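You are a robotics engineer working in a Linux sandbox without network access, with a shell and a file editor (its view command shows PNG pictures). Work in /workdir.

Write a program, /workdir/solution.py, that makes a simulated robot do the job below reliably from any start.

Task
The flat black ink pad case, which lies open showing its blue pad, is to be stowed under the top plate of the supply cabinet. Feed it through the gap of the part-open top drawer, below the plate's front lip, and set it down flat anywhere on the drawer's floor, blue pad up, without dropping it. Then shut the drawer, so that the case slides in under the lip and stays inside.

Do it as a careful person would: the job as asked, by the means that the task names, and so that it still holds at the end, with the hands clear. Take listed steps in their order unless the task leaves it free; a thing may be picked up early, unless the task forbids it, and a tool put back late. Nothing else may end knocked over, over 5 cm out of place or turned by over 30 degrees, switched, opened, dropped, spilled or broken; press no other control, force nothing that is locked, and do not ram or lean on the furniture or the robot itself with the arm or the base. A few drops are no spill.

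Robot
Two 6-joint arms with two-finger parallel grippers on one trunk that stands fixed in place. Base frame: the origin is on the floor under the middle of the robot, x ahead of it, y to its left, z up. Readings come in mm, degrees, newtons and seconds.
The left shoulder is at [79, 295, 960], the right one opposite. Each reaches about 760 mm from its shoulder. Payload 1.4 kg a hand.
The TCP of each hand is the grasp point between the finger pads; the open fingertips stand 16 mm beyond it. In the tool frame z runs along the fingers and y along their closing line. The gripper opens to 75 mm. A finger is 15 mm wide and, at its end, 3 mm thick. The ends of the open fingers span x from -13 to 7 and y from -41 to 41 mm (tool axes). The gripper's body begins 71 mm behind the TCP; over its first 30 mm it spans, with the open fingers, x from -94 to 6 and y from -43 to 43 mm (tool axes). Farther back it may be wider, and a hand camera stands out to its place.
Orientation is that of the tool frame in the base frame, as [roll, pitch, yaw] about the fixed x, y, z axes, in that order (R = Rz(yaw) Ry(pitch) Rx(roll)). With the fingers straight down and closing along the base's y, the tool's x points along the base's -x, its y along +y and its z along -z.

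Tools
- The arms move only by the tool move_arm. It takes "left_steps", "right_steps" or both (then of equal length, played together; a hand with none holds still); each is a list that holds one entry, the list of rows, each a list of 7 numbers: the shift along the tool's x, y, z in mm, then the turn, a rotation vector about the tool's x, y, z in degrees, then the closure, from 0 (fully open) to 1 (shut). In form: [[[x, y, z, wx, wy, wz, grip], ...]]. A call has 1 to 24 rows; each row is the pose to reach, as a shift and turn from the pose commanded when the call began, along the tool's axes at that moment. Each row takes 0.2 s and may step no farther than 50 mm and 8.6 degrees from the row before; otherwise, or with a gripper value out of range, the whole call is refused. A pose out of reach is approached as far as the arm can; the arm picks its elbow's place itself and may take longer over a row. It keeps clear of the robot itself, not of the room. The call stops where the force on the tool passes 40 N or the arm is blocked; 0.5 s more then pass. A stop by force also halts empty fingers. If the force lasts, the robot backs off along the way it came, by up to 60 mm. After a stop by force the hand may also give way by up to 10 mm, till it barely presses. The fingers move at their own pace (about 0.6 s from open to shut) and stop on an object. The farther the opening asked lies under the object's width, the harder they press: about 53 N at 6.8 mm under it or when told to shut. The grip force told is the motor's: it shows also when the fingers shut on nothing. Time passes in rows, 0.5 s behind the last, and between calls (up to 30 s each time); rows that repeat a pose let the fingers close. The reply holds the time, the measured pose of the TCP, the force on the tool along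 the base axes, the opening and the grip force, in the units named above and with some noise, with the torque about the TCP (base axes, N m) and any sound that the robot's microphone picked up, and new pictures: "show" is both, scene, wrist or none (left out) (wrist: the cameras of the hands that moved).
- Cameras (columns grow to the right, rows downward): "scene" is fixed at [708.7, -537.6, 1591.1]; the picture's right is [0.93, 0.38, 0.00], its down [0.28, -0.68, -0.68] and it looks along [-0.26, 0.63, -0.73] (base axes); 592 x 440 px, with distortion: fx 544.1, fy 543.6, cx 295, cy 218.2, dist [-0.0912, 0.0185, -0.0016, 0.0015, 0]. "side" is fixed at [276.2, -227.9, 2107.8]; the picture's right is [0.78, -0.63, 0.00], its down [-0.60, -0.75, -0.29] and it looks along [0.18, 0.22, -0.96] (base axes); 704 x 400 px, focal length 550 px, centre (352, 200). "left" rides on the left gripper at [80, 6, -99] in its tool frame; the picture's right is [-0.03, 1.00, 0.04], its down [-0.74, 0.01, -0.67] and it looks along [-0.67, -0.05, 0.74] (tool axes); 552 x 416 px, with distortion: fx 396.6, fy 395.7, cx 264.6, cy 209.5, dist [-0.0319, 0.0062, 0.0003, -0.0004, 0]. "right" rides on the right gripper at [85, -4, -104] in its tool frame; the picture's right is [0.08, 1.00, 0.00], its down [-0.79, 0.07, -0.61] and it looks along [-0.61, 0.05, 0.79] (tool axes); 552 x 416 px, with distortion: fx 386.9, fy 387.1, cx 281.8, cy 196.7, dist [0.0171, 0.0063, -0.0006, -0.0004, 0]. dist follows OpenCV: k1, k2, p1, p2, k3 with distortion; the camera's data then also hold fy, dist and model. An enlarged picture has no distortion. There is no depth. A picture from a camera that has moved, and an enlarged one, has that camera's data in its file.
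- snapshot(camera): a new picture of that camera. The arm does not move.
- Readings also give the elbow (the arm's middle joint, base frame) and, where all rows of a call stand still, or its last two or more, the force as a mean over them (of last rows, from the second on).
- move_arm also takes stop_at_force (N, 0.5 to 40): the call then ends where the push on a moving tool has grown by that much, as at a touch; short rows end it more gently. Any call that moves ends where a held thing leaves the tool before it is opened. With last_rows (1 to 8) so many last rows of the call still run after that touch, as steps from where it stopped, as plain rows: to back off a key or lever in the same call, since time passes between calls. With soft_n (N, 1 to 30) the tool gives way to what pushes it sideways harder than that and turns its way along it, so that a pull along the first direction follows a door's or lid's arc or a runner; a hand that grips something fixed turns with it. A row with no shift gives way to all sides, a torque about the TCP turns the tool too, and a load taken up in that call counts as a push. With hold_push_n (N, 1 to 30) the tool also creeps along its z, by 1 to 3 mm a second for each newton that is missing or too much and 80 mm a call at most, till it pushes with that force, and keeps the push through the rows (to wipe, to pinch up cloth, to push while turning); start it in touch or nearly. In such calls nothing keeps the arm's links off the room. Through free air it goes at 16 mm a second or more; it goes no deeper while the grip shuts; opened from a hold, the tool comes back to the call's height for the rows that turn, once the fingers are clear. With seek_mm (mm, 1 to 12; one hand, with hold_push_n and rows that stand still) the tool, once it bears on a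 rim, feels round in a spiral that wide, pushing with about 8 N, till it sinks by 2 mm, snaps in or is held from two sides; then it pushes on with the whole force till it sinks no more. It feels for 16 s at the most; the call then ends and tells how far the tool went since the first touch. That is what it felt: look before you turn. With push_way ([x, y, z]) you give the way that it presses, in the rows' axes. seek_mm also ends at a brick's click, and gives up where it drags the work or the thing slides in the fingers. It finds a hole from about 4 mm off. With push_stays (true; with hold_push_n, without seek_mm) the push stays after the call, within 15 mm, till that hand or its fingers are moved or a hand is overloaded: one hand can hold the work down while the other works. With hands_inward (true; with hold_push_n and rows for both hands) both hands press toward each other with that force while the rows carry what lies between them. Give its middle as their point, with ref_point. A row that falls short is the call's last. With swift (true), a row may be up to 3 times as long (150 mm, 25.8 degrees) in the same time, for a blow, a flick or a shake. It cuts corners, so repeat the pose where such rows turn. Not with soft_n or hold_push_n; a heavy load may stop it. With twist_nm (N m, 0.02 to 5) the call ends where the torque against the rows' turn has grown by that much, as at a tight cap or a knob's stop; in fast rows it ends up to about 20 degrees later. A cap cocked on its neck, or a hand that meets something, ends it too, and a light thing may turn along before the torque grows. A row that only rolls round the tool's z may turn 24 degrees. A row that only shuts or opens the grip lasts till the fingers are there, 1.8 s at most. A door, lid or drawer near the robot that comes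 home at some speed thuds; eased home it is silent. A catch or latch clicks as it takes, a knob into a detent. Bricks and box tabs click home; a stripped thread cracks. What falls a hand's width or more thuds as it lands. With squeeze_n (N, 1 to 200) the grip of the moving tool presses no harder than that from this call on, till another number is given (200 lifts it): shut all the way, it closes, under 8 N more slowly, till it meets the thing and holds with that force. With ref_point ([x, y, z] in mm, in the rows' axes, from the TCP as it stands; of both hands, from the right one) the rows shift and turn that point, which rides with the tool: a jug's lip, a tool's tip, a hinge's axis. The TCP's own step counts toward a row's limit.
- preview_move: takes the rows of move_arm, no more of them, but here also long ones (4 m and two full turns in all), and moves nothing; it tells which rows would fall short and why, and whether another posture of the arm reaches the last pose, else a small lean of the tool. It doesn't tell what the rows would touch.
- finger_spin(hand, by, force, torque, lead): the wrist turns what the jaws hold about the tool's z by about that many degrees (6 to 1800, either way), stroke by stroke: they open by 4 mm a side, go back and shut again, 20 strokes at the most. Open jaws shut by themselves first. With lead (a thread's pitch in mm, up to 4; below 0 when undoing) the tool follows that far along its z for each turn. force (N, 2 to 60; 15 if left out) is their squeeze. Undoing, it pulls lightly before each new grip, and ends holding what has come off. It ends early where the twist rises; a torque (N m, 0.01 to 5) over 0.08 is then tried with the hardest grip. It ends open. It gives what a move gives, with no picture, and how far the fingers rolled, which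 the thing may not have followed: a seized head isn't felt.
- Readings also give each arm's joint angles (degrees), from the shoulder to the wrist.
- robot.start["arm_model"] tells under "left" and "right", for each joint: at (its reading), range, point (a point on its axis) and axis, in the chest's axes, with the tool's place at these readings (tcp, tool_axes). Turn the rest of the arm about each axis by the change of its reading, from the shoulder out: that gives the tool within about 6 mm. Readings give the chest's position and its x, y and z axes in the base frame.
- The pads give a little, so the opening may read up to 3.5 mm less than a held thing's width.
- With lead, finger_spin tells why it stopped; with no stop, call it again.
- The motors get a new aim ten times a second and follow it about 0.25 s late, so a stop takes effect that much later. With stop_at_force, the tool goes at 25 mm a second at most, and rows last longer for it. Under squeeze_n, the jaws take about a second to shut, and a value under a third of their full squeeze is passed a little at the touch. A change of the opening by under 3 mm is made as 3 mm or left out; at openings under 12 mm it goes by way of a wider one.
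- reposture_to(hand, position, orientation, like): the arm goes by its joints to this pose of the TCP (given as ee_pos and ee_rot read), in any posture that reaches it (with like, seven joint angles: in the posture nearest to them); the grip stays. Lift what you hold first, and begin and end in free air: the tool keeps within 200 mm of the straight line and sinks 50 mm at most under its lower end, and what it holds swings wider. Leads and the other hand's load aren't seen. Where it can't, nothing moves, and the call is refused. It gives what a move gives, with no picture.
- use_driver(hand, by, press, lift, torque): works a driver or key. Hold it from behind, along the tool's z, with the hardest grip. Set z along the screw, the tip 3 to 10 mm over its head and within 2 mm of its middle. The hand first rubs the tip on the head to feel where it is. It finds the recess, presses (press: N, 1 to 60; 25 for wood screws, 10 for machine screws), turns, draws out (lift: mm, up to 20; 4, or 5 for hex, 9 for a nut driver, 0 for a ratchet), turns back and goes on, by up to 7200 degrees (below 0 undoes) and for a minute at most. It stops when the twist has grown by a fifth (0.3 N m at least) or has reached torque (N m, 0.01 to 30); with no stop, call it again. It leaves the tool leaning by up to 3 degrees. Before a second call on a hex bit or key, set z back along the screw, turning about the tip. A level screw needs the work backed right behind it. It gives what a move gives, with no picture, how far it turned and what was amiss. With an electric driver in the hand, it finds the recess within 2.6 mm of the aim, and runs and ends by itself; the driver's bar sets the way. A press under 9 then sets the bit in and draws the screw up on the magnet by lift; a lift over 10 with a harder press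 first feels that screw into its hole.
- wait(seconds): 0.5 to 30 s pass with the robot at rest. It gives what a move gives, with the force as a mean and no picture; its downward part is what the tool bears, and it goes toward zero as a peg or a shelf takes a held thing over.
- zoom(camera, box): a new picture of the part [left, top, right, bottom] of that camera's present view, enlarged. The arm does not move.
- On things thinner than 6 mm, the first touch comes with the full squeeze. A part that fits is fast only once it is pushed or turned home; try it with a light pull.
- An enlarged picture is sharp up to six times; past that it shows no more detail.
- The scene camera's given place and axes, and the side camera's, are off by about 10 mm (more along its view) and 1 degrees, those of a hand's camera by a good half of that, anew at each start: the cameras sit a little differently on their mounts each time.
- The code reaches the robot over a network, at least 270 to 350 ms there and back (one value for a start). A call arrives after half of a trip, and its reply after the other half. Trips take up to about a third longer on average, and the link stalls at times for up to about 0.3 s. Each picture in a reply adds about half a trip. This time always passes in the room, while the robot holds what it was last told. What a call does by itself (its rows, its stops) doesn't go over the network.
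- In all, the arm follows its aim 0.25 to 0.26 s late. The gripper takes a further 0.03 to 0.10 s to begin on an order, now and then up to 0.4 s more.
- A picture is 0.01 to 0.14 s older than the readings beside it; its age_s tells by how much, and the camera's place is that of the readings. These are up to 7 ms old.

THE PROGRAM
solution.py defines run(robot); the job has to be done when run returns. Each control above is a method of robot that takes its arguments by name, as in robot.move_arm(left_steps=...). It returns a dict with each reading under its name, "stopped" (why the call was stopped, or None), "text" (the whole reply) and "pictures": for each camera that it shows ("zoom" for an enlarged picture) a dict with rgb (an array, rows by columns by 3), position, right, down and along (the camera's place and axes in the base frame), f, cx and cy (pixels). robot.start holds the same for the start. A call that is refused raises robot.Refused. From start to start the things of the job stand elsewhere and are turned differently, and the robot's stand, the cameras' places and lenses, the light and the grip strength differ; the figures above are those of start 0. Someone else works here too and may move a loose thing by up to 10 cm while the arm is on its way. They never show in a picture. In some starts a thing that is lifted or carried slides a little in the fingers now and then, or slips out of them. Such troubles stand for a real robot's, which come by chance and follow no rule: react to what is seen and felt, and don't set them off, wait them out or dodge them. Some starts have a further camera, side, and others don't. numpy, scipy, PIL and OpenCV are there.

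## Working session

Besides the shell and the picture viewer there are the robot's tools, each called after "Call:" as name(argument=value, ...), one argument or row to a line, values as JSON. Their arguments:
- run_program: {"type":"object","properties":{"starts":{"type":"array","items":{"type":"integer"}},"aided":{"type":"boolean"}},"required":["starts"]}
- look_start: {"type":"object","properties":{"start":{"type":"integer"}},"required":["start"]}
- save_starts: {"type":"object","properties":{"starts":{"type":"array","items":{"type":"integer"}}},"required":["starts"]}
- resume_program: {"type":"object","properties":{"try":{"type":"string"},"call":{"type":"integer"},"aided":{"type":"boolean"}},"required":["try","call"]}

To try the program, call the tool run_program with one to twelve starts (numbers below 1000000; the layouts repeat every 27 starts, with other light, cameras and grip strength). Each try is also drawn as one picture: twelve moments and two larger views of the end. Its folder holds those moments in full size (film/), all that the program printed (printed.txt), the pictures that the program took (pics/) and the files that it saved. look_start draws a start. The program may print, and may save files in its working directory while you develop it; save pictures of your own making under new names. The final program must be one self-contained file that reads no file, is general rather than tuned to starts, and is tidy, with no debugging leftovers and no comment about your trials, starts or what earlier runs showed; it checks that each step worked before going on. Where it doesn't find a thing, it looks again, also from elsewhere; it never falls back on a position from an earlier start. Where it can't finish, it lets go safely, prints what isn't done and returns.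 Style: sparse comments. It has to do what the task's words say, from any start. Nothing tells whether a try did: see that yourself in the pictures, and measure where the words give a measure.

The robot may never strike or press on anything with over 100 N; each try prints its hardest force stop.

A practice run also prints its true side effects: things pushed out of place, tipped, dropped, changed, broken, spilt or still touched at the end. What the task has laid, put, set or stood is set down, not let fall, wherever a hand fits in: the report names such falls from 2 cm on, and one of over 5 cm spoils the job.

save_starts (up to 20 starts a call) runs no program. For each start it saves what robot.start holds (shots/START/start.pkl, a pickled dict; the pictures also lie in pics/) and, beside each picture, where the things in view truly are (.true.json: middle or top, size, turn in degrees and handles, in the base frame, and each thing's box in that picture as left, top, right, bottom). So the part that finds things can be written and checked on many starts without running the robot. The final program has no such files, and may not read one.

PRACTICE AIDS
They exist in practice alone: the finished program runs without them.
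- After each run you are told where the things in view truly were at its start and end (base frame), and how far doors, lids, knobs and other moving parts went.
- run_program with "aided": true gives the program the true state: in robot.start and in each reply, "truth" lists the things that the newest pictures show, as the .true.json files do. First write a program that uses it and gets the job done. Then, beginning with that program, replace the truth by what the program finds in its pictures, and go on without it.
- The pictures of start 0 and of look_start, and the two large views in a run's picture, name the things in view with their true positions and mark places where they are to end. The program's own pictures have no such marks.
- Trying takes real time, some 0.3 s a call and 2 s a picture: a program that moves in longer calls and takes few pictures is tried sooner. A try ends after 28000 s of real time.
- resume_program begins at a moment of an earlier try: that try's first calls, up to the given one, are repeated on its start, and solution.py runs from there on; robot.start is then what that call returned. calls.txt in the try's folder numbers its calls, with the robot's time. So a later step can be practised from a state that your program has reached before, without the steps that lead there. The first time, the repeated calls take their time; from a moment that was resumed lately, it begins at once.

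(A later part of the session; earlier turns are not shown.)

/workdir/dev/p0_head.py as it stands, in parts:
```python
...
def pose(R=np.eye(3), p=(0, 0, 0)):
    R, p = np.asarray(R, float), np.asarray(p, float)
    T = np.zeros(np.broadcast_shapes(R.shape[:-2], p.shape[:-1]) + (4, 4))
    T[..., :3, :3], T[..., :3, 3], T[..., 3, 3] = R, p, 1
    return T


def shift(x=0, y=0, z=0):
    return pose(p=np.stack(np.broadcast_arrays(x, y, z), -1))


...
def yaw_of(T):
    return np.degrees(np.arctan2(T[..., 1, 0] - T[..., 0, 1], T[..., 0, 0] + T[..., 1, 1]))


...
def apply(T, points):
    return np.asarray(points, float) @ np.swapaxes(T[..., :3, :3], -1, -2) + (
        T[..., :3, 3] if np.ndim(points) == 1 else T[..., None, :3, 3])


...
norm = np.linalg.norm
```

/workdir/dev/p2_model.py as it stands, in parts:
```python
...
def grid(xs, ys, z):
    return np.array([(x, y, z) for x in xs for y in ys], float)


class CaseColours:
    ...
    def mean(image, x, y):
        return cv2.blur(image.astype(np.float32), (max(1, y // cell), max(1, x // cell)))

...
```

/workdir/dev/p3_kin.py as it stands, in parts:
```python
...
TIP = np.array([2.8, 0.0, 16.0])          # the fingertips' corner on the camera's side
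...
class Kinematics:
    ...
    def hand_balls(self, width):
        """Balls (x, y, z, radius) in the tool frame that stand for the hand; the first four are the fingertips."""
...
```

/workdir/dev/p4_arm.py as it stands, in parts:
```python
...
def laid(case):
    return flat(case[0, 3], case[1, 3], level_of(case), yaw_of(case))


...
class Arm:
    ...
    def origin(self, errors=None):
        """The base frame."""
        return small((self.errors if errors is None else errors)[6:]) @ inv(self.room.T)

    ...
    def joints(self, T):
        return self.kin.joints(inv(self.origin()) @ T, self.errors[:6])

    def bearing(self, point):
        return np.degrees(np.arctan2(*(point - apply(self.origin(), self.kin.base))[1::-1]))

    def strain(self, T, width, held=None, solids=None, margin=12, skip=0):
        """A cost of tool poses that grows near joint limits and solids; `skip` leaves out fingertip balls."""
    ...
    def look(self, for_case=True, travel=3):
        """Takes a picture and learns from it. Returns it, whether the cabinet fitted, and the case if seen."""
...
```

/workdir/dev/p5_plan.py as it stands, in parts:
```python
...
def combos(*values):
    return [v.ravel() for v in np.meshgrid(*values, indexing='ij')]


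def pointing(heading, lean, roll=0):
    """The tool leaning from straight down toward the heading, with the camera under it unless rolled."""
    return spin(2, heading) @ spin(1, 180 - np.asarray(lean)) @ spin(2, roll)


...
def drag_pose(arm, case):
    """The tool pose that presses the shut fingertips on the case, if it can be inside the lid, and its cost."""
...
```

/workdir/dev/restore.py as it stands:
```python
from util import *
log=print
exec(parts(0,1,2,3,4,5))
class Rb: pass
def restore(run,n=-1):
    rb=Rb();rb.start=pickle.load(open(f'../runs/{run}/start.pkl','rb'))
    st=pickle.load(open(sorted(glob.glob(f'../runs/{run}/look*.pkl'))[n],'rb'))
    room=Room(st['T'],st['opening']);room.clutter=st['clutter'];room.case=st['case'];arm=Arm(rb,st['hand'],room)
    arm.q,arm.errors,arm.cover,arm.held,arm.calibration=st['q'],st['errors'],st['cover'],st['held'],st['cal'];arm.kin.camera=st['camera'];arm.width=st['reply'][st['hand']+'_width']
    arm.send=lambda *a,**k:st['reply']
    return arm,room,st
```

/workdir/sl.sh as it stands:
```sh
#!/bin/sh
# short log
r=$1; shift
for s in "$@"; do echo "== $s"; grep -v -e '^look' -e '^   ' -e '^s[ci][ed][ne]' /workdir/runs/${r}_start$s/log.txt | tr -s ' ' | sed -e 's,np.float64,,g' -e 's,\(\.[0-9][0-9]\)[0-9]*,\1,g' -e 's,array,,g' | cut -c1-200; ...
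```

```bash
cd /workdir/dev; cat > x_far.py <<'E'
from restore import *
arm,room,st=restore(sys.argv[1],1);arm.ready=True;room.case=laid(arm.look()[2]);case=room.case;print(case[:2,3],yaw_of(case))
spots = np.vstack([grid((-50,-47, -30, 0, 30, 47,50), (-67,-63, -40, -10), 15),grid((-50,-47, -30, 0, 30, 47,50), (67,63, 45, 28,12), 4),grid((-50,-47,-30,0,30,47,50),(67,63,45),8)])
k, turn, lean, roll = combos(range(len(spots)), (-21,-14,-7, 0,7, 14,21), (54,56,58,60,62,64,67,73,80,86), (-120,-105, -90,-75,-60, 0, 60,75, 90,105,120))
points = apply(case, spots)[k]
R = pointing(arm.bearing(case[:3, 3]) + turn, lean, roll)
tips = apply(R, arm.kin.hand_balls(0)[:4, :3])
poses = pose(p=points - np.c_[tips[..., :2].mean(1), tips[..., 2].min(1)]) @ R
cost = arm.strain(poses, 0, skip=8) + arm.strain(shift(z=30) @ poses, 0, skip=8)
cost[(poses @ arm.kin.camera)[:, 2, 3]<10]=np.inf
for j in range(len(spots)):
    i=np.where(k==j,cost,np.inf).argmin()
    if cost[i]<np.inf and k[i]==j:print(spots[j],points[i],turn[i],lean[i],roll[i],round(cost[i],1),*arm.joints(poses[i]))
s,c=drag_pose(arm,case);print(c,apply(s,TIP))
b=apply(arm.origin(),arm.kin.base);print(b,norm((apply(case,spots)-b)[:,:2],axis=1).min())
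E
python3 x_far.py 031_start600013; cd ..; sh sl.sh 031 77777 | grep -e spot -e down -e seen; ls runs/03[01]_start*/pics/000_side.png | wc -l
```

```text
   case 1.07 0.94 [118, 140]
[ 68.3 188.5] 71.56584673262346
[-50. -10.  15.] [ 62.  137.9  15. ] -21 73 75 3.8 [14.8 70.9 41.4 -3.9 20.1 82.5] 7.281566903998214
[-47. -10.  15.] [ 62.9 140.7  15. ] -21 73 75 5.6 [14.9 72.3 38.6 -2.5 20.2 82.5] 5.545387972772027
[-50.  67.   4.] [-11.1 162.2   4. ] -21 73 75 0.1 [22.3 66.2 52.9 -9.7 27.2 85.1] 16.268665951516844
[-50.  63.   4.] [ -7.3 161.    4. ] -21 73 75 0.2 [21.9 66.4 52.6 -9.7 26.8 85. ] 15.982369229452672
[-50.  45.   4.] [  9.8 155.3   4. ] -14 73 75 0.8 [ 18.   66.1  53.5 -11.7  16.5  81.2] 16.810035773700246
[-50.  28.   4.] [ 25.9 149.9   4. ] -21 73 75 1.0 [18.4 68.3 48.9 -8.4 23.6 83.7] 12.764044450164658
[-50.  12.   4.] [ 41.1 144.8   4. ] -7 67 -120 5.0 [  20.    73.5   39.5    0.7   11.3 -114.1] 3.924463597366966
[-47.  67.   4.] [-10.1 165.1   4. ] -21 73 75 0.2 [22.3 67.2 50.9 -8.7 27.2 85.1] 14.486588457622963
[-47.  63.   4.] [ -6.4 163.8   4. ] -21 73 75 0.3 [21.9 67.4 50.6 -8.6 26.8 85. ] 14.201778284154045
[-47.  45.   4.] [ 10.7 158.1   4. ] -14 73 75 0.9 [ 18.   67.1  51.6 -10.7  16.5  81.3] 15.049440647803998
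[-47.  28.   4.] [ 26.9 152.7   4. ] -21 73 75 1.3 [18.5 69.4 46.7 -7.3 23.6 83.7] 11.000018376718742
[-47.  12.   4.] [ 42.  147.7   4. ] -7 67 -120 5.8 [  20.1   75.    36.3    2.3   11.3 -114.1] 3.9438851116287736
[-30.  67.   4.] [ -4.8 181.2   4. ] 14 73 -90 1.0 [ 20.   71.4  45.7  -9.9  -8.4 -91.5] 10.299170024774048
[-30.  63.   4.] [ -1.  179.9   4. ] 7 73 -90 1.3 [ 21.7  73.1  42.4  -8.4  -0.  -89. ] 7.9442007352524335
[-30.  45.   4.] [ 16.1 174.2   4. ] -14 73 75 3.8 [18.4 74.  37.8 -3.8 16.9 81.4] 5.065090751802598
[-30.  28.   4.] [ 32.2 168.9   4. ] 7 73 -75 18.4 [ 18.2  77.   32.   -1.8  -3.3 -75. ] 2.176425571686809
[-50.  67.   8.] [-11.1 162.2   8. ] -21 73 75 0.1 [22.3 65.8 52.7 -9.2 27.2 85.1] 16.06388543926422
[-50.  63.   8.] [ -7.3 161.    8. ] 7 73 -90 0.1 [ 21.4  65.6  56.5 -15.1  -0.3 -89. ] 19.67949442110423
[-50.  45.   8.] [  9.8 155.3   8. ] -14 73 75 0.3 [ 18.   65.8  53.3 -11.1  16.5  81.2] 16.613819250211453
[-47.  67.   8.] [-10.1 165.1   8. ] 14 73 -90 0.1 [ 19.7  65.3  57.1 -15.1  -8.6 -91.6] 20.202265330288686
[-47.  63.   8.] [ -6.4 163.8   8. ] 7 73 -90 0.1 [ 21.5  66.5  54.7 -14.1  -0.2 -89. ] 17.90028754551713
[-47.  45.   8.] [ 10.7 158.1   8. ] -14 73 75 0.4 [ 18.   66.7  51.4 -10.2  16.5  81.3] 14.854368900634972
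[-30.  67.   8.] [ -4.8 181.2   8. ] 14 73 -90 0.8 [ 20.   71.1  45.6  -9.4  -8.4 -91.5] 10.166974379754333
[-30.  63.   8.] [ -1.  179.9   8. ] 7 73 -90 1.3 [ 21.7  72.7  42.2  -7.9  -0.  -89. ] 7.813999248273149
[-30.  45.   8.] [ 16.1 174.2   8. ] 0 73 -105 3.9 [  21.9   76.2   37.2   -6.1    6.9 -101.8] 4.734311771234877
8.170947778323125 [ 11.3 176.2   5.9]
[-375.4 -487.8   55.7] 745.1412218532496
seen [58.4 43.9 1.5] 75.06 tilt 0.45
down [ 96.1 233.9 1.7] 2.11 [-0.2 0.4 3.9]
seen [100.8 233. -2.1] 74.95 tilt 1.12
spot [ -79.2 26. -132.2] 0.85 0.35 15.0
down [ -23.6 -0.9 -133.1] 1.28 [-1.5 5.5 3.7]
seen [ -21.3 -4. -138.2] 0.25 tilt 1.24
24
```

```bash
cd /workdir && ls dev && wc -l dev/p*.py dev/dbg.py && cat dev/build.sh && cat dev/p5_plan.py
```

```text
build.sh
cab.pkl
cal_cab.py
cal_case.py
cal_fing.py
cal_scale.py
co.pkl
dbg.py
ed.py
err.pkl
err1.py
err2.py
k0.py
m1.py
old
p0_head.py
p1_view.py
p2_model.py
p3_kin.py
p4_arm.py
p5_plan.py
p6_job.py
restore.py
t_cab.py
t_case.py
t_ekf.py
t_kin.py
t_looks.py
t_plan.py
t_res.py
util.py
v_cab.py
v_case.py
v_clut.py
v_room.py
v_top.py
x_base.py
x_far.py
x_reach.py
x_reset.py
x_tape.py
x_things.py
   90 dev/p0_head.py
  130 dev/p1_view.py
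  435 dev/p2_model.py
   87 dev/p3_kin.py
  310 dev/p4_arm.py
  199 dev/p5_plan.py
  320 dev/p6_job.py
   54 dev/dbg.py
 1625 total
cd /workdir/dev; cat p[0-6]_*.py dbg.py > ../solution.py


# ---------------------------------------------------------------- planning

def combos(*values):
    return [v.ravel() for v in np.meshgrid(*values, indexing='ij')]


def pointing(heading, lean, roll=0):
    """The tool leaning from straight down toward the heading, with the camera under it unless rolled."""
    return spin(2, heading) @ spin(1, 180 - np.asarray(lean)) @ spin(2, roll)


def pinches():
    """Tool poses in the case frame that pinch a wall of the lid, one finger inside it, and their costs."""
    walls = [(x, y, 90, price) for x in (-54, 54) for y, price in ((24, 0), (48, 0.8))]
    walls += [(x, 70.5, 0, price) for x, price in ((0, 0.8), (-28, 1.3), (28, 1.3))]
    options = [(shift(x, y, 2) @ pointing(heading + flip, lean) @ shift(*-TIP), price + ((lean - 18) / 30) ** 2)
               for x, y, heading, price in walls for flip in (0, 180) for lean in (3, 12, 21, 29, 36, 41, 50, 60)]
    return [np.array(column) for column in zip(*options)]


PINCHES, PINCH_COSTS = pinches()


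def best_spot(arm, held):
    """The tool pose that sets the case on the drawer's floor, with the hand in the gap, and its cost."""
    pinch = apply(inv(held), TIP)
    across = held[1, :2] * np.sign(held[1, :2] @ -pinch[:2])
    x, y, yaw = combos(np.linspace(75 - arm.room.opening, -46, 9), range(-195, 196, 13), range(-21, 22, 7))
    cases = shift(x, y, FLOOR) @ spin(2, yaw - np.degrees(np.arctan2(across[1], across[0]))) @ shift(*-pinch[:2])
    solids = np.array([b for b in arm.room.solids() if b[1, 2] != FLOOR])
    tools = cases @ inv(held)
    cost = arm.strain(tools, 14, held, solids, 14) + (yaw / 25) ** 2 + (y / 400) ** 2
    cost += ramp(-clearance(apply(cases, CASE_BALLS[:, :3]), CASE_BALLS[:, 3], arm.room.clutter[FLOOR]), -80, 0)
    cost += sum(3 * ramp(-np.abs(cases[:, 1, 3] - shunned), -80, 0) for shunned in arm.room.shunned)
    k = cost.argmin()
    return tools[k], cost[k] + arm.strain(tools[k:k + 1], 14, solids=DRAWER[4:5] - (300, 0, 0), skip=8)[0]


def way_in(arm, held, spot):
    """Tool poses from above the gap down to the spot, tipping the case under the lip as needed, and their cost."""
    tip = apply(spot, TIP)
    heights, xs, tilts = np.linspace(36 - tip[2], 20, 16), np.arange(-114, 19, 6), np.arange(0, 36, 5)
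    z, x, tilt = combos(heights, xs, tilts)
    slants = np.arange(0, 101, 20) * -np.sin(np.radians(arm.bearing(tip)))
    slant = slants[np.minimum(arm.joints(shift(0, slants, heights[0]) @ spot)[1], 14).argmax()]
    moves = shift(x, slant * ramp(z, heights[-1], heights[0]), z) @ spin(1, tilt)
    poses = (shift(*tip) @ moves @ shift(*-tip) @ spot).reshape(len(heights), -1, 4, 4)
    cost = arm.strain(poses, 2, held, margin=14) + (tilt.reshape(len(heights), -1) / 55) ** 2
    x, tilt = combos(xs, tilts)
    jump = ((x - x[:, None]) / 40) ** 2 + ((tilt - tilt[:, None]) / 25) ** 2
    jump[(np.abs(x - x[:, None]) > 18) | (np.abs(tilt - tilt[:, None]) > 5)] = np.inf
    total, choices = np.where((x == 0) & (tilt == 0), cost[-1], np.inf), []
    for level in cost[-2::-1]:
        choices.append((jump + total).argmin(1))
        total = level + (jump + total).min(1)
    states = [total.argmin()]
    for choice in choices[::-1]:
        states.append(choice[states[-1]])
    levels = np.arange(len(heights))
    return poses[levels, states], cost[levels, states].max() if total.min() < np.inf else np.inf


def pinch_costs(arm, cases):
    """The cost of each pinch, from 30 mm above it down, for each of these poses of the case."""
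    tools = cases[:, None] @ PINCHES
    tips = apply(tools, TIP)
    overhang = np.maximum(-tips[..., 0], np.abs(tips[..., 1]) - 307) * (tips[..., 2] > FLOOR / 2)
    cost = arm.strain(tools, PINCH, skip=8) + 30 * ramp(overhang, 0, 15)
    return cost + np.exp(np.minimum((2 - arm.joints(shift(z=30) @ tools)[1]) / 2, 9))


def drag_pose(arm, case):
    """The tool pose that presses the shut fingertips on the case, if it can be inside the lid, and its cost."""
    spots = np.vstack([grid((-47, -32, 0, 32, 47), (12, 28, 45, 63), 4),
                       grid((-47, -30, 0, 30, 47), (-63, -40, -12), 15)])
    k, turn, lean, roll = combos(range(len(spots)), (-14, -7, 0, 7, 14), (15, 30, 40, 48, 54, 58, 62, 67, 73, 80),
                                 (-105, -90, -75, 0, 75, 90, 105))
    points = apply(case, spots)[k]
    R = pointing(arm.bearing(case[:3, 3]) + turn, lean, roll)
    tips = apply(R, arm.kin.hand_balls(0)[:4, :3])
    poses = pose(p=points - np.c_[tips[..., :2].mean(1), tips[..., 2].min(1)]) @ R
    cost = arm.strain(poses, 0, skip=8) + arm.strain(shift(z=30) @ poses, 0, skip=8)
    cost += 8 * (spots[k, 1] < 0) + 1.5 * (np.abs(spots[k, :2]) > (40, 55)).sum(1) + (np.abs(spots[k, 1]) < 20)
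    cost += (lean / 50) ** 2 + 3 * ramp(lean, 58, 70) + (roll / 150) ** 2
    cost[(points[:, 0] < 12) | (np.abs(points[:, 1]) > 295) | ((poses @ arm.kin.camera)[:, 2, 3] < 10)] = np.inf
    return poses[cost.argmin()], cost.min()


def drag_costs(arm, start, cases):
    """The cost of drawing the case, with the tool as at `start`, from the first of these poses to each."""
    ways = cases[:, :3, 3] - cases[0, :3, 3]
    remote = norm(cases[:, :2, 3] - apply(arm.origin(), arm.kin.base)[:2], axis=1)
    cost = arm.strain(pose(p=ways) @ start, 0, skip=8) / 4 + norm(ways, axis=1) / 300 + 5 * ramp(remote, 500, 800)
    cost += 20 * ramp(-elbow_room(arm.room, pose(p=-ways / 2) @ cases), -25, 0)
    weight = apply(cases, (0, -20, 0))
    on_plate = ((apply(start, TIP)[0] + ways[:, 0] > 15 + np.minimum(0.25 * np.abs(ways[:, 1]), 45))
                & (weight[:, 0] > 58) & (np.abs(weight[:, 1]) < 220))
    unturned = np.abs(wrap(yaw_of(cases) - yaw_of(cases[0]))) < 1
    return np.where(on_plate & unturned & (norm(ways, axis=1) > 25), cost, np.inf)


def elbow_room(room, cases):
    return clearance(apply(cases, CASE_BALLS[:, :3]), CASE_BALLS[:, 3], [*SURROUNDINGS, *room.clutter[0]])


@dataclass
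class Move:
    """Carry or drag the case to a handier pose on the plate or, with no goal, carry it into the drawer."""
    arm: Arm
    hold: np.ndarray        # the tool's pose in the case's frame
    goal: np.ndarray = None
    drag: bool = False


def next_move(arms, room, drags, carries):
    """The first move of the easiest way into the drawer, or None. Moves already made count against more of them."""
    depths = (62, 90, 120, np.clip(room.case[0, 3] + 5, 76, 150))
    x, y, yaw = combos(depths, np.arange(-220, 241, 46), np.arange(0, 360, 20) + yaw_of(room.case))
    cases = shift(x, y) @ spin(2, yaw)
    cases = np.concatenate([[room.case], cases[(elbow_room(room, cases) > 25) & (level_of(room.case) == 0)]])
    detour = (2.5 + 2 * carries + norm(cases[:, :2, 3] - room.case[:2, 3], axis=1) / 400 + (cases[:, 0, 3] < 80) * 0.2
              + np.abs(wrap(yaw_of(cases) - yaw_of(room.case))) / 200)
    grasps = list(itertools.product(arms, PINCHES))
    takes = np.hstack([pinch_costs(arm, cases) + 0.25 * PINCH_COSTS + 0.6 * (not arm.ready) for arm in arms])

    # For each pose: the cost of getting the case there, and the first move on that way.
    reached, first = np.r_[0, np.full(len(cases) - 1, np.inf)], {}
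    for arm in arms if level_of(room.case) == 0 else ():
        start, cost = drag_pose(arm, room.case)
        cost = cost + 2 + 3 * drags + drag_costs(arm, start, cases)
        first |= {c: Move(arm, inv(room.case) @ start, cases[c], True) for c in np.flatnonzero(cost < reached)}
        reached = np.minimum(reached, cost)
    nearer = first[min(first, key=reached.__getitem__)] if first and takes[0].min() > 30 else None
    for _ in range(2):
        holding = takes + reached[:, None]
        cost = holding.min(0) + takes + detour[:, None]
        k = cost.argmin(1)
        first |= {c: first.get(holding[:, k[c]].argmin()) or Move(*grasps[k[c]], cases[c])
                  for c in np.flatnonzero(cost.min(1) < reached)}
        reached = np.minimum(reached, cost.min(1))

    holding = takes + reached[:, None] + 0.75 * np.tile(PINCH_COSTS, len(arms))
    best, move = 80, nearer
    for k in np.argsort(holding.min(0)):
        (arm, pinch), cost = grasps[k], holding[:, k].min()
        if cost >= best:
            break
        spot, tightness = best_spot(arm, inv(pinch))
        if cost + tightness < best:
            tightness += way_in(arm, inv(pinch), spot)[1]
        if cost + tightness < best:
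            best, move = cost + tightness, first.get(holding[:, k].argmin()) or Move(arm, pinch)
    log('plan', round(best, 1), *(() if move is None else (move.arm.hand, 'drag' * move.drag, apply(move.hold, TIP), round(180 - tilt_of(move.hold)), None if move.goal is None else (move.goal[:2, 3], round(yaw_of(move.goal))))))
    return move


def rest_pose(arm, outward=15):
    """A pose with the arm folded up near its shoulder, high enough to clear the cabinet."""
    turn, reach = combos(np.arange(-45, 46, 15), (230, 270))
    poses = (arm.origin() @ shift(*arm.kin.base) @ spin(2, turn * np.sign(arm.kin.base[1]))
             @ shift(reach, 0, 95) @ pointing(0, 35))
    return poses[np.argmin(arm.strain(poses, OPEN, margin=50) + np.abs(turn - outward) / 30 - reach / 400)]


def park(arm, outward=15):
    arm.travel(rest_pose(arm, outward), arm.asked, 40, 45)


def view_from(arm, target, distance, heading=None):
    """Takes the open hand to where its camera sees the target beside the fingers; tells whether it got there."""
    bearing = arm.bearing(np.array(target))
    turn, lean, scale = combos(np.arange(-75, 76, 15), np.arange(0, 75, 8), (0.85, 1, 1.2, 1.45, 1.8))
    aim = arm.kin.camera[:3, 3] + (distance * scale)[:, None] * unit(np.array([-0.52, 0, 1]))
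    poses = shift(*target) @ pointing(bearing + turn, lean) @ pose(p=-aim)
    cost = arm.strain(poses, OPEN, margin=35 if arm.ready else 60)
    cost += (wrap(turn + (0 if heading is None else bearing - heading)) / 35) ** 2
    cost += ((lean - 12) / 20) ** 2 + (2 * (scale - 1)) ** 2
    try:
        arm.travel(poses[cost.argmin()], OPEN, 22 if arm.ready else 45, 40)
    except Trouble as trouble:
        log('no view', trouble)
        return False
    return True


def push_pose(arm):
    """The tool pose with the shut fingertips on the shut drawer's face, and the cost of pushing it there."""
    y, z, heading, lean, roll = combos((-240, -190, -140, -70, 0, 70, 140, 190, 240), (-62, -100, -135),
                                       np.arange(-60, 61, 15), np.arange(35, 91, 11), np.arange(-90, 91, 30))
    tips = apply(pointing(heading, lean, roll), arm.kin.hand_balls(0)[:4, :3])
    lead = tips[np.arange(len(tips)), tips[..., 0].argmax(1)]
    poses = shift(FRONT, y, z) @ pose(p=-lead) @ pointing(heading, lean, roll)
    cost = (y / 300) ** 2 + 2 * (1 - poses[:, 0, 2]) + (roll / 150) ** 2
    cost[arm.joints(shift(25) @ poses)[1] < 0] = np.inf
    for opening in np.linspace(0, arm.room.opening + 30, 4):
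        cost += arm.strain(shift(-opening) @ poses, 0, solids=arm.room.solids(opening), margin=15, skip=8) / 2
    return poses[cost.argmin()], cost.min()
```

```bash
cd /workdir && cat dev/p6_job.py
```

```text
# ---------------------------------------------------------------- the job

class Job:
    def __init__(self, robot):
        self.robot = robot
        self.room = Room(shift(3000), 0)
        self.arms = [Arm(robot, hand, self.room) for hand in ('left', 'right')]
        self.arm = None
        self.sightings = {}
        self.dead_ends = 0
        self.overlooked = []        # where a look from close by has failed; if found there again, the case is there

    # ------------------------------------------------------------ getting the lie of things

    def fixed_view(self, name):
        view = View(self.robot.snapshot(camera=name)['pictures'][name])
        for arm in self.arms:
            centres, radii = arm.kin.balls(arm.q, arm.width)
            view.hide_balls(centres, radii + 16)
        return view

    def survey(self):
        """Finds the cabinet with the fixed cameras, moving the arms out of their way if need be."""
        for outward in (None, 15, 45, -15):
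            if outward is not None:
                for arm in self.arms:
                    park(arm, outward)
            for name in ('scene', 'side'):
                if name in self.robot.start['pictures']:
                    others = [(s.T, s.opening) for s in self.sightings.values()]
                    sighting = find_cabinet(self.fixed_view(name), self.robot.start['chest position'][2] - 60, others)
                    log(name, sighting.sure, round(sighting.merit), round(sighting.opening, 1))
                    if sighting.sure:
                        self.sightings[name] = sighting
            if self.sightings:
                best = max(self.sightings.values(), key=lambda s: s.merit)
                self.room.T, self.room.opening = flat(*best.T[:3, 3], yaw_of(best.T)), best.opening
                break
        else:
            raise Hopeless('the cabinet was not found')
        for arm, other in itertools.permutations(self.arms):
            centres, radii = other.kin.balls(other.joints(rest_pose(other))[0], OPEN)
            arm.body = np.array([*TRUNK, bounds(np.vstack([centres, other.kin.base]), radii.max() + 10)])

    def glance(self):
        """Looks for the case, and for what stands about, with the fixed cameras."""
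        room, best, spread = self.room, 0, (5, 5, 1, 0.3, 0.3, 4)
        for name, sighting in self.sightings.items():
            view = self.fixed_view(name)
            frame = inv(view.T) @ sighting.T
            case, quality = find_case(view, frame, spread, spread)
            if quality > best:
                room.case, best = laid(inv(frame) @ case), quality
            for level in (0, FLOOR):
                if not room.clutter[level] and room.case is not None:
                    room.clutter[level] = find_clutter(view, sighting.T, room.opening, level, room.case)

    def engage(self, arm):
        """Makes this the working arm, and lets it learn its errors from a look into the drawer."""
        room = self.room
        if arm is not self.arm:
            park(self.arms[arm is self.arms[0]])
            self.arm = arm
        if arm.ready:
            return
        side = np.clip(arm.bearing(np.zeros(3)) * 2, -60, 60)
        for target, heading in (((-30, 0, -70), side), ((0, 0, -30), side / 2), ((60, 0, 0), side)):
            if view_from(arm, target, 370, heading):
                view, fitted, _ = arm.look(False, 5)
                if fitted:
                    room.clutter[FLOOR] += find_clutter(view, np.eye(4), room.opening, FLOOR, room.case)
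                if arm.ready and arm.calibration:
                    break
        if not arm.ready:
            raise Trouble('the hand camera does not make out the cabinet')

    def locate(self):
        """Finds the case with the hand camera: where it is thought to be, or else anywhere on plate or floor."""
        room = self.room
        if room.case is None:
            self.glance()
        places = [] if room.case is None else [room.case[:3, 3]]
        places += [(x, y, z) for x, z in ((90, 0), (-50, FLOOR), (250, 0)) for y in (200, 60, -80, -220)]
        self.engage(self.arm or min(self.arms, key=lambda arm: norm(apply(arm.origin(), arm.kin.base) - places[0])))
        askew, hints = None, 0
        while places:
            place = places.pop(0)
            if not view_from(self.arm, place, 250 if room.case is not None and not place[2] else 320):
                continue
            view, _, case = self.arm.look()
            if case is not None:
                log('seen', case[:3, 3], yaw_of(case), 'tilt', tilt_of(case))
                if lies_flat(case) or askew is not None:
                    room.case = laid(case) if lies_flat(case) else case
                    return
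                askew = case
                places.insert(0, case[:3, 3] + (0, 0, 20))
            elif hints < 3:
                for level in (FLOOR, 0):
                    blue = CaseColours(view).pad_spots(inv(view.T), level)
                    if len(blue) > 3:
                        places.insert(0, (*np.median(blue, 0)[:2], level))
                        hints += 1
        room.case = None
        raise Trouble('the case was not found')

    # ------------------------------------------------------------ handling the case

    def come_down(self, aim, width):
        """Lowers the hand to a pose that is given in the case's frame, looking again just above it."""
        arm, room = self.arm, self.room
        hover = shift(z=30) @ aim @ shift(z=-50 * ramp(-(aim @ arm.kin.camera)[2, 3], -12, 12))
        arm.travel(room.case @ hover, width)
        for _ in range(3):
            before, case = room.case, arm.look()[2]
            if case is None and any(norm((before - T)[:3, 3]) < 8 for T in self.overlooked):
                break
            room.case = laid(case) if case is not None and lies_flat(case) else case
            if case is None or norm(((room.case - before) @ aim)[:3, 3]) > 25:
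                self.overlooked.append(before)
                raise Trouble('the case is not seen where it was')
            if norm((room.case @ hover - arm.tool())[:2, 3]) < 6:
                break
            arm.settle(room.case @ hover, 3)
        arm.settle(shift(z=10) @ room.case @ aim)
        arm.press((arm.tool() - room.case @ aim)[2, 3])
        log('touch', apply(inv(room.case) @ arm.tool(), TIP) - apply(aim, TIP), arm.force)

    def drag(self, move):
        """Draws the case over the plate with the fingertips."""
        arm, room = self.arm, self.room
        self.come_down(move.hold, 0)
        arm.press(force=4)
        end, room.case = shift(*(move.goal - room.case)[:2, 3]) @ arm.tool(), move.goal
        for _ in range(2):
            arm.follow([shift(*(end - arm.tool())[:2, 3]) @ arm.tool()], 10,
                       hold_push_n=4, push_way=(-arm.tool()[2, :3]).tolist())
        log('dragged', (arm.tool() - end)[:3, 3], arm.force)
        arm.rise(50)

    def pick(self, pinch):
        arm = self.arm
        self.come_down(pinch, PINCH)
        arm.grip(0)
        log('grip', arm.width)
        if not 0.8 < arm.width < 5:
            arm.grip(PINCH)
            arm.rise(35)
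            raise Trouble('the fingers missed the rim of the lid')
        arm.held, self.room.case = inv(pinch), None
        arm.rise(18)
        arm.trail = [arm.q]
        arm.look()

    def release(self):
        """Lowers the case until it bears, and lets go."""
        arm = self.arm
        case = arm.tool() @ arm.held
        arm.press(case[2, 3] - level_of(case))
        case = arm.tool() @ arm.held
        log('down', case[:3, 3], tilt_of(case), arm.force)
        arm.held, self.room.case = None, laid(case)
        arm.grip(14)
        arm.rise()

    def set_down(self, case):
        arm = self.arm
        arm.settle(shift(z=8) @ case @ inv(arm.held), 2.5)
        if not lies_flat(shift(z=-8) @ arm.tool() @ arm.held):
            raise Trouble('the case does not come down flat')
        self.release()

    def lay(self, case):
        self.arm.travel(shift(z=18) @ case @ inv(self.arm.held), 0, 12, 20)
        self.arm.look()
        self.set_down(case)

    def feed(self):
        """Takes the case through the gap and sets it on the drawer's floor."""
        arm = self.arm
        above = best_spot(arm, arm.held)[0]
        above[2, 3] += 45 - FLOOR
        if arm.strain(above[None], 2, arm.held)[0] < 3:
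            arm.travel(above, 0, 15, 20)
            arm.look()
        spot, cost = best_spot(arm, arm.held)
        way, narrowness = way_in(arm, arm.held, spot)
        log('spot', apply(spot, TIP), round(cost, 2), round(narrowness, 2), tilt_of(way @ arm.held).max())
        if cost + narrowness > 30:
            raise Trouble('the case, held like this, does not fit through the gap')
        arm.travel(way[0], 0, 15, 20)
        cases, spot = way @ arm.held, spot @ arm.held
        arm.look()
        self.room.shunned.append(spot[1, 3])
        for part in np.split(cases, (4, 8)):
            arm.settle(part[0] @ inv(arm.held), 2.5)
            arm.follow(part[1:] @ inv(arm.held), 10)
            arm.look()
        self.set_down(spot)

    def carry(self, move):
        """Picks the case up and sets it down as planned or, failing that, where it came from."""
        arm, source = self.arm, self.room.case
        self.pick(move.hold)
        try:
            if level_of(source) == FLOOR:
                self.lay(best_spot(arm, arm.held)[0] @ arm.held)
            elif move.goal is None:
                self.feed()
            else:
                self.lay(move.goal)
        finally:
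            if arm.held is not None:
                arm.retrace()
                self.release()

    def rethink(self):
        """Where no move is found, has all looked at afresh before giving up."""
        self.dead_ends += 1
        if self.dead_ends > 2:
            raise Hopeless('the arms cannot reach the case and a free place for it')
        if self.dead_ends > 1:
            self.room.clutter = {0: [], FLOOR: []}
            park(self.arm)
            self.glance()
        raise Trouble('no way into the drawer was found')

    def stow(self):
        """Looks and moves in turn, until the case is seen to lie flat on the drawer's floor."""
        room, drags, carries = self.room, 0, 0
        for _ in range(20):
            try:
                self.locate()
                if level_of(room.case) == FLOOR and lies_flat(room.case):
                    return
                move = next_move(self.arms, room, drags, carries)
                if move is None:
                    self.rethink()
                elif move.arm is not self.arm:
                    self.engage(move.arm)
                elif move.drag:
                    self.drag(move)
                    drags += 1
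                else:
                    self.carry(move)
                    carries += 1
            except Trouble as trouble:
                log('TROUBLE', trouble)
                if self.arm is None or self.arm.held is not None:
                    raise
                print(f'Trying again: {trouble}.')
        raise Hopeless('too many attempts failed')

    # ------------------------------------------------------------ the drawer

    def push(self, force):
        """Pushes the drawer home with the shut fingertips on its face."""
        room = self.room
        costs = [push_pose(arm)[1] + 1.5 * (arm is not self.arm) for arm in self.arms]
        if min(costs) == np.inf:
            raise Hopeless('the drawer is out of reach')
        self.engage(self.arms[np.argmin(costs)])
        arm, home = self.arm, push_pose(self.arm)[0]
        log('push', arm.hand, np.round(costs, 1), apply(home, TIP), home[:3, 2], arm.joints(home)[0])
        arm.travel(shift(-room.opening - 30) @ home)
        room.case, room.clutter[FLOOR] = None, []
        try:
            for stop in np.arange(28, room.opening, 60)[::-1]:
                arm.follow(between(arm.tool(), shift(-stop) @ home), 8)
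            for _ in range(25):     # small steps: the soft arm springs ahead when the drawer draws itself in
                if (home - arm.tool())[0, 3] < 4 or -arm.force[0] > force + 16:
                    break
                arm.follow([shift(3) @ arm.tool()], 1.6)
            arm.press(way=(1, 0, 0), force=force, rows=6)
        finally:
            log('pushed', (arm.tool() - home)[:3, 3], arm.force)
            room.opening = np.clip(home[0, 3] - arm.tool()[0, 3], 0, room.opening)
            arm.follow([shift(-100) @ arm.tool()], 20)

    def is_shut(self):
        """Measures the drawer's opening with the hand camera."""
        for target in (None, (0, 0, -60), (0, 150, -60), (0, -150, -60)):
            if (target is None or view_from(self.arm, target, 300)) and self.arm.look(False, 8)[1]:
                break
        log('opening', self.room.opening)
        return self.room.opening < 8

    def shut(self):
        for force in (6, 15, 28, 28):
            try:
                self.push(force)
                if self.is_shut():
                    return
            except Trouble as trouble:
                print('Trying again:', trouble)
        raise Hopeless('the drawer does not go home')

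    def finish(self):
        """Lets go of the case, if it is still held, and takes the hand away."""
        if self.arm is not None:
            if self.arm.held is not None:
                self.release()
            park(self.arm)


def run(robot):
    job, undone = Job(robot), 'The case is not stowed and the drawer is not shut'
    try:
        job.survey()
        job.stow()
        undone = 'The case is in the drawer, but the drawer is not shut'
        job.shut()
    except (Trouble, Hopeless, robot.Refused) as trouble:
        print(f'{undone}: {trouble}.')
    try:
        job.finish()
    except (Trouble, robot.Refused) as trouble:
        print(f'The hand is not parked: {trouble}.')
```

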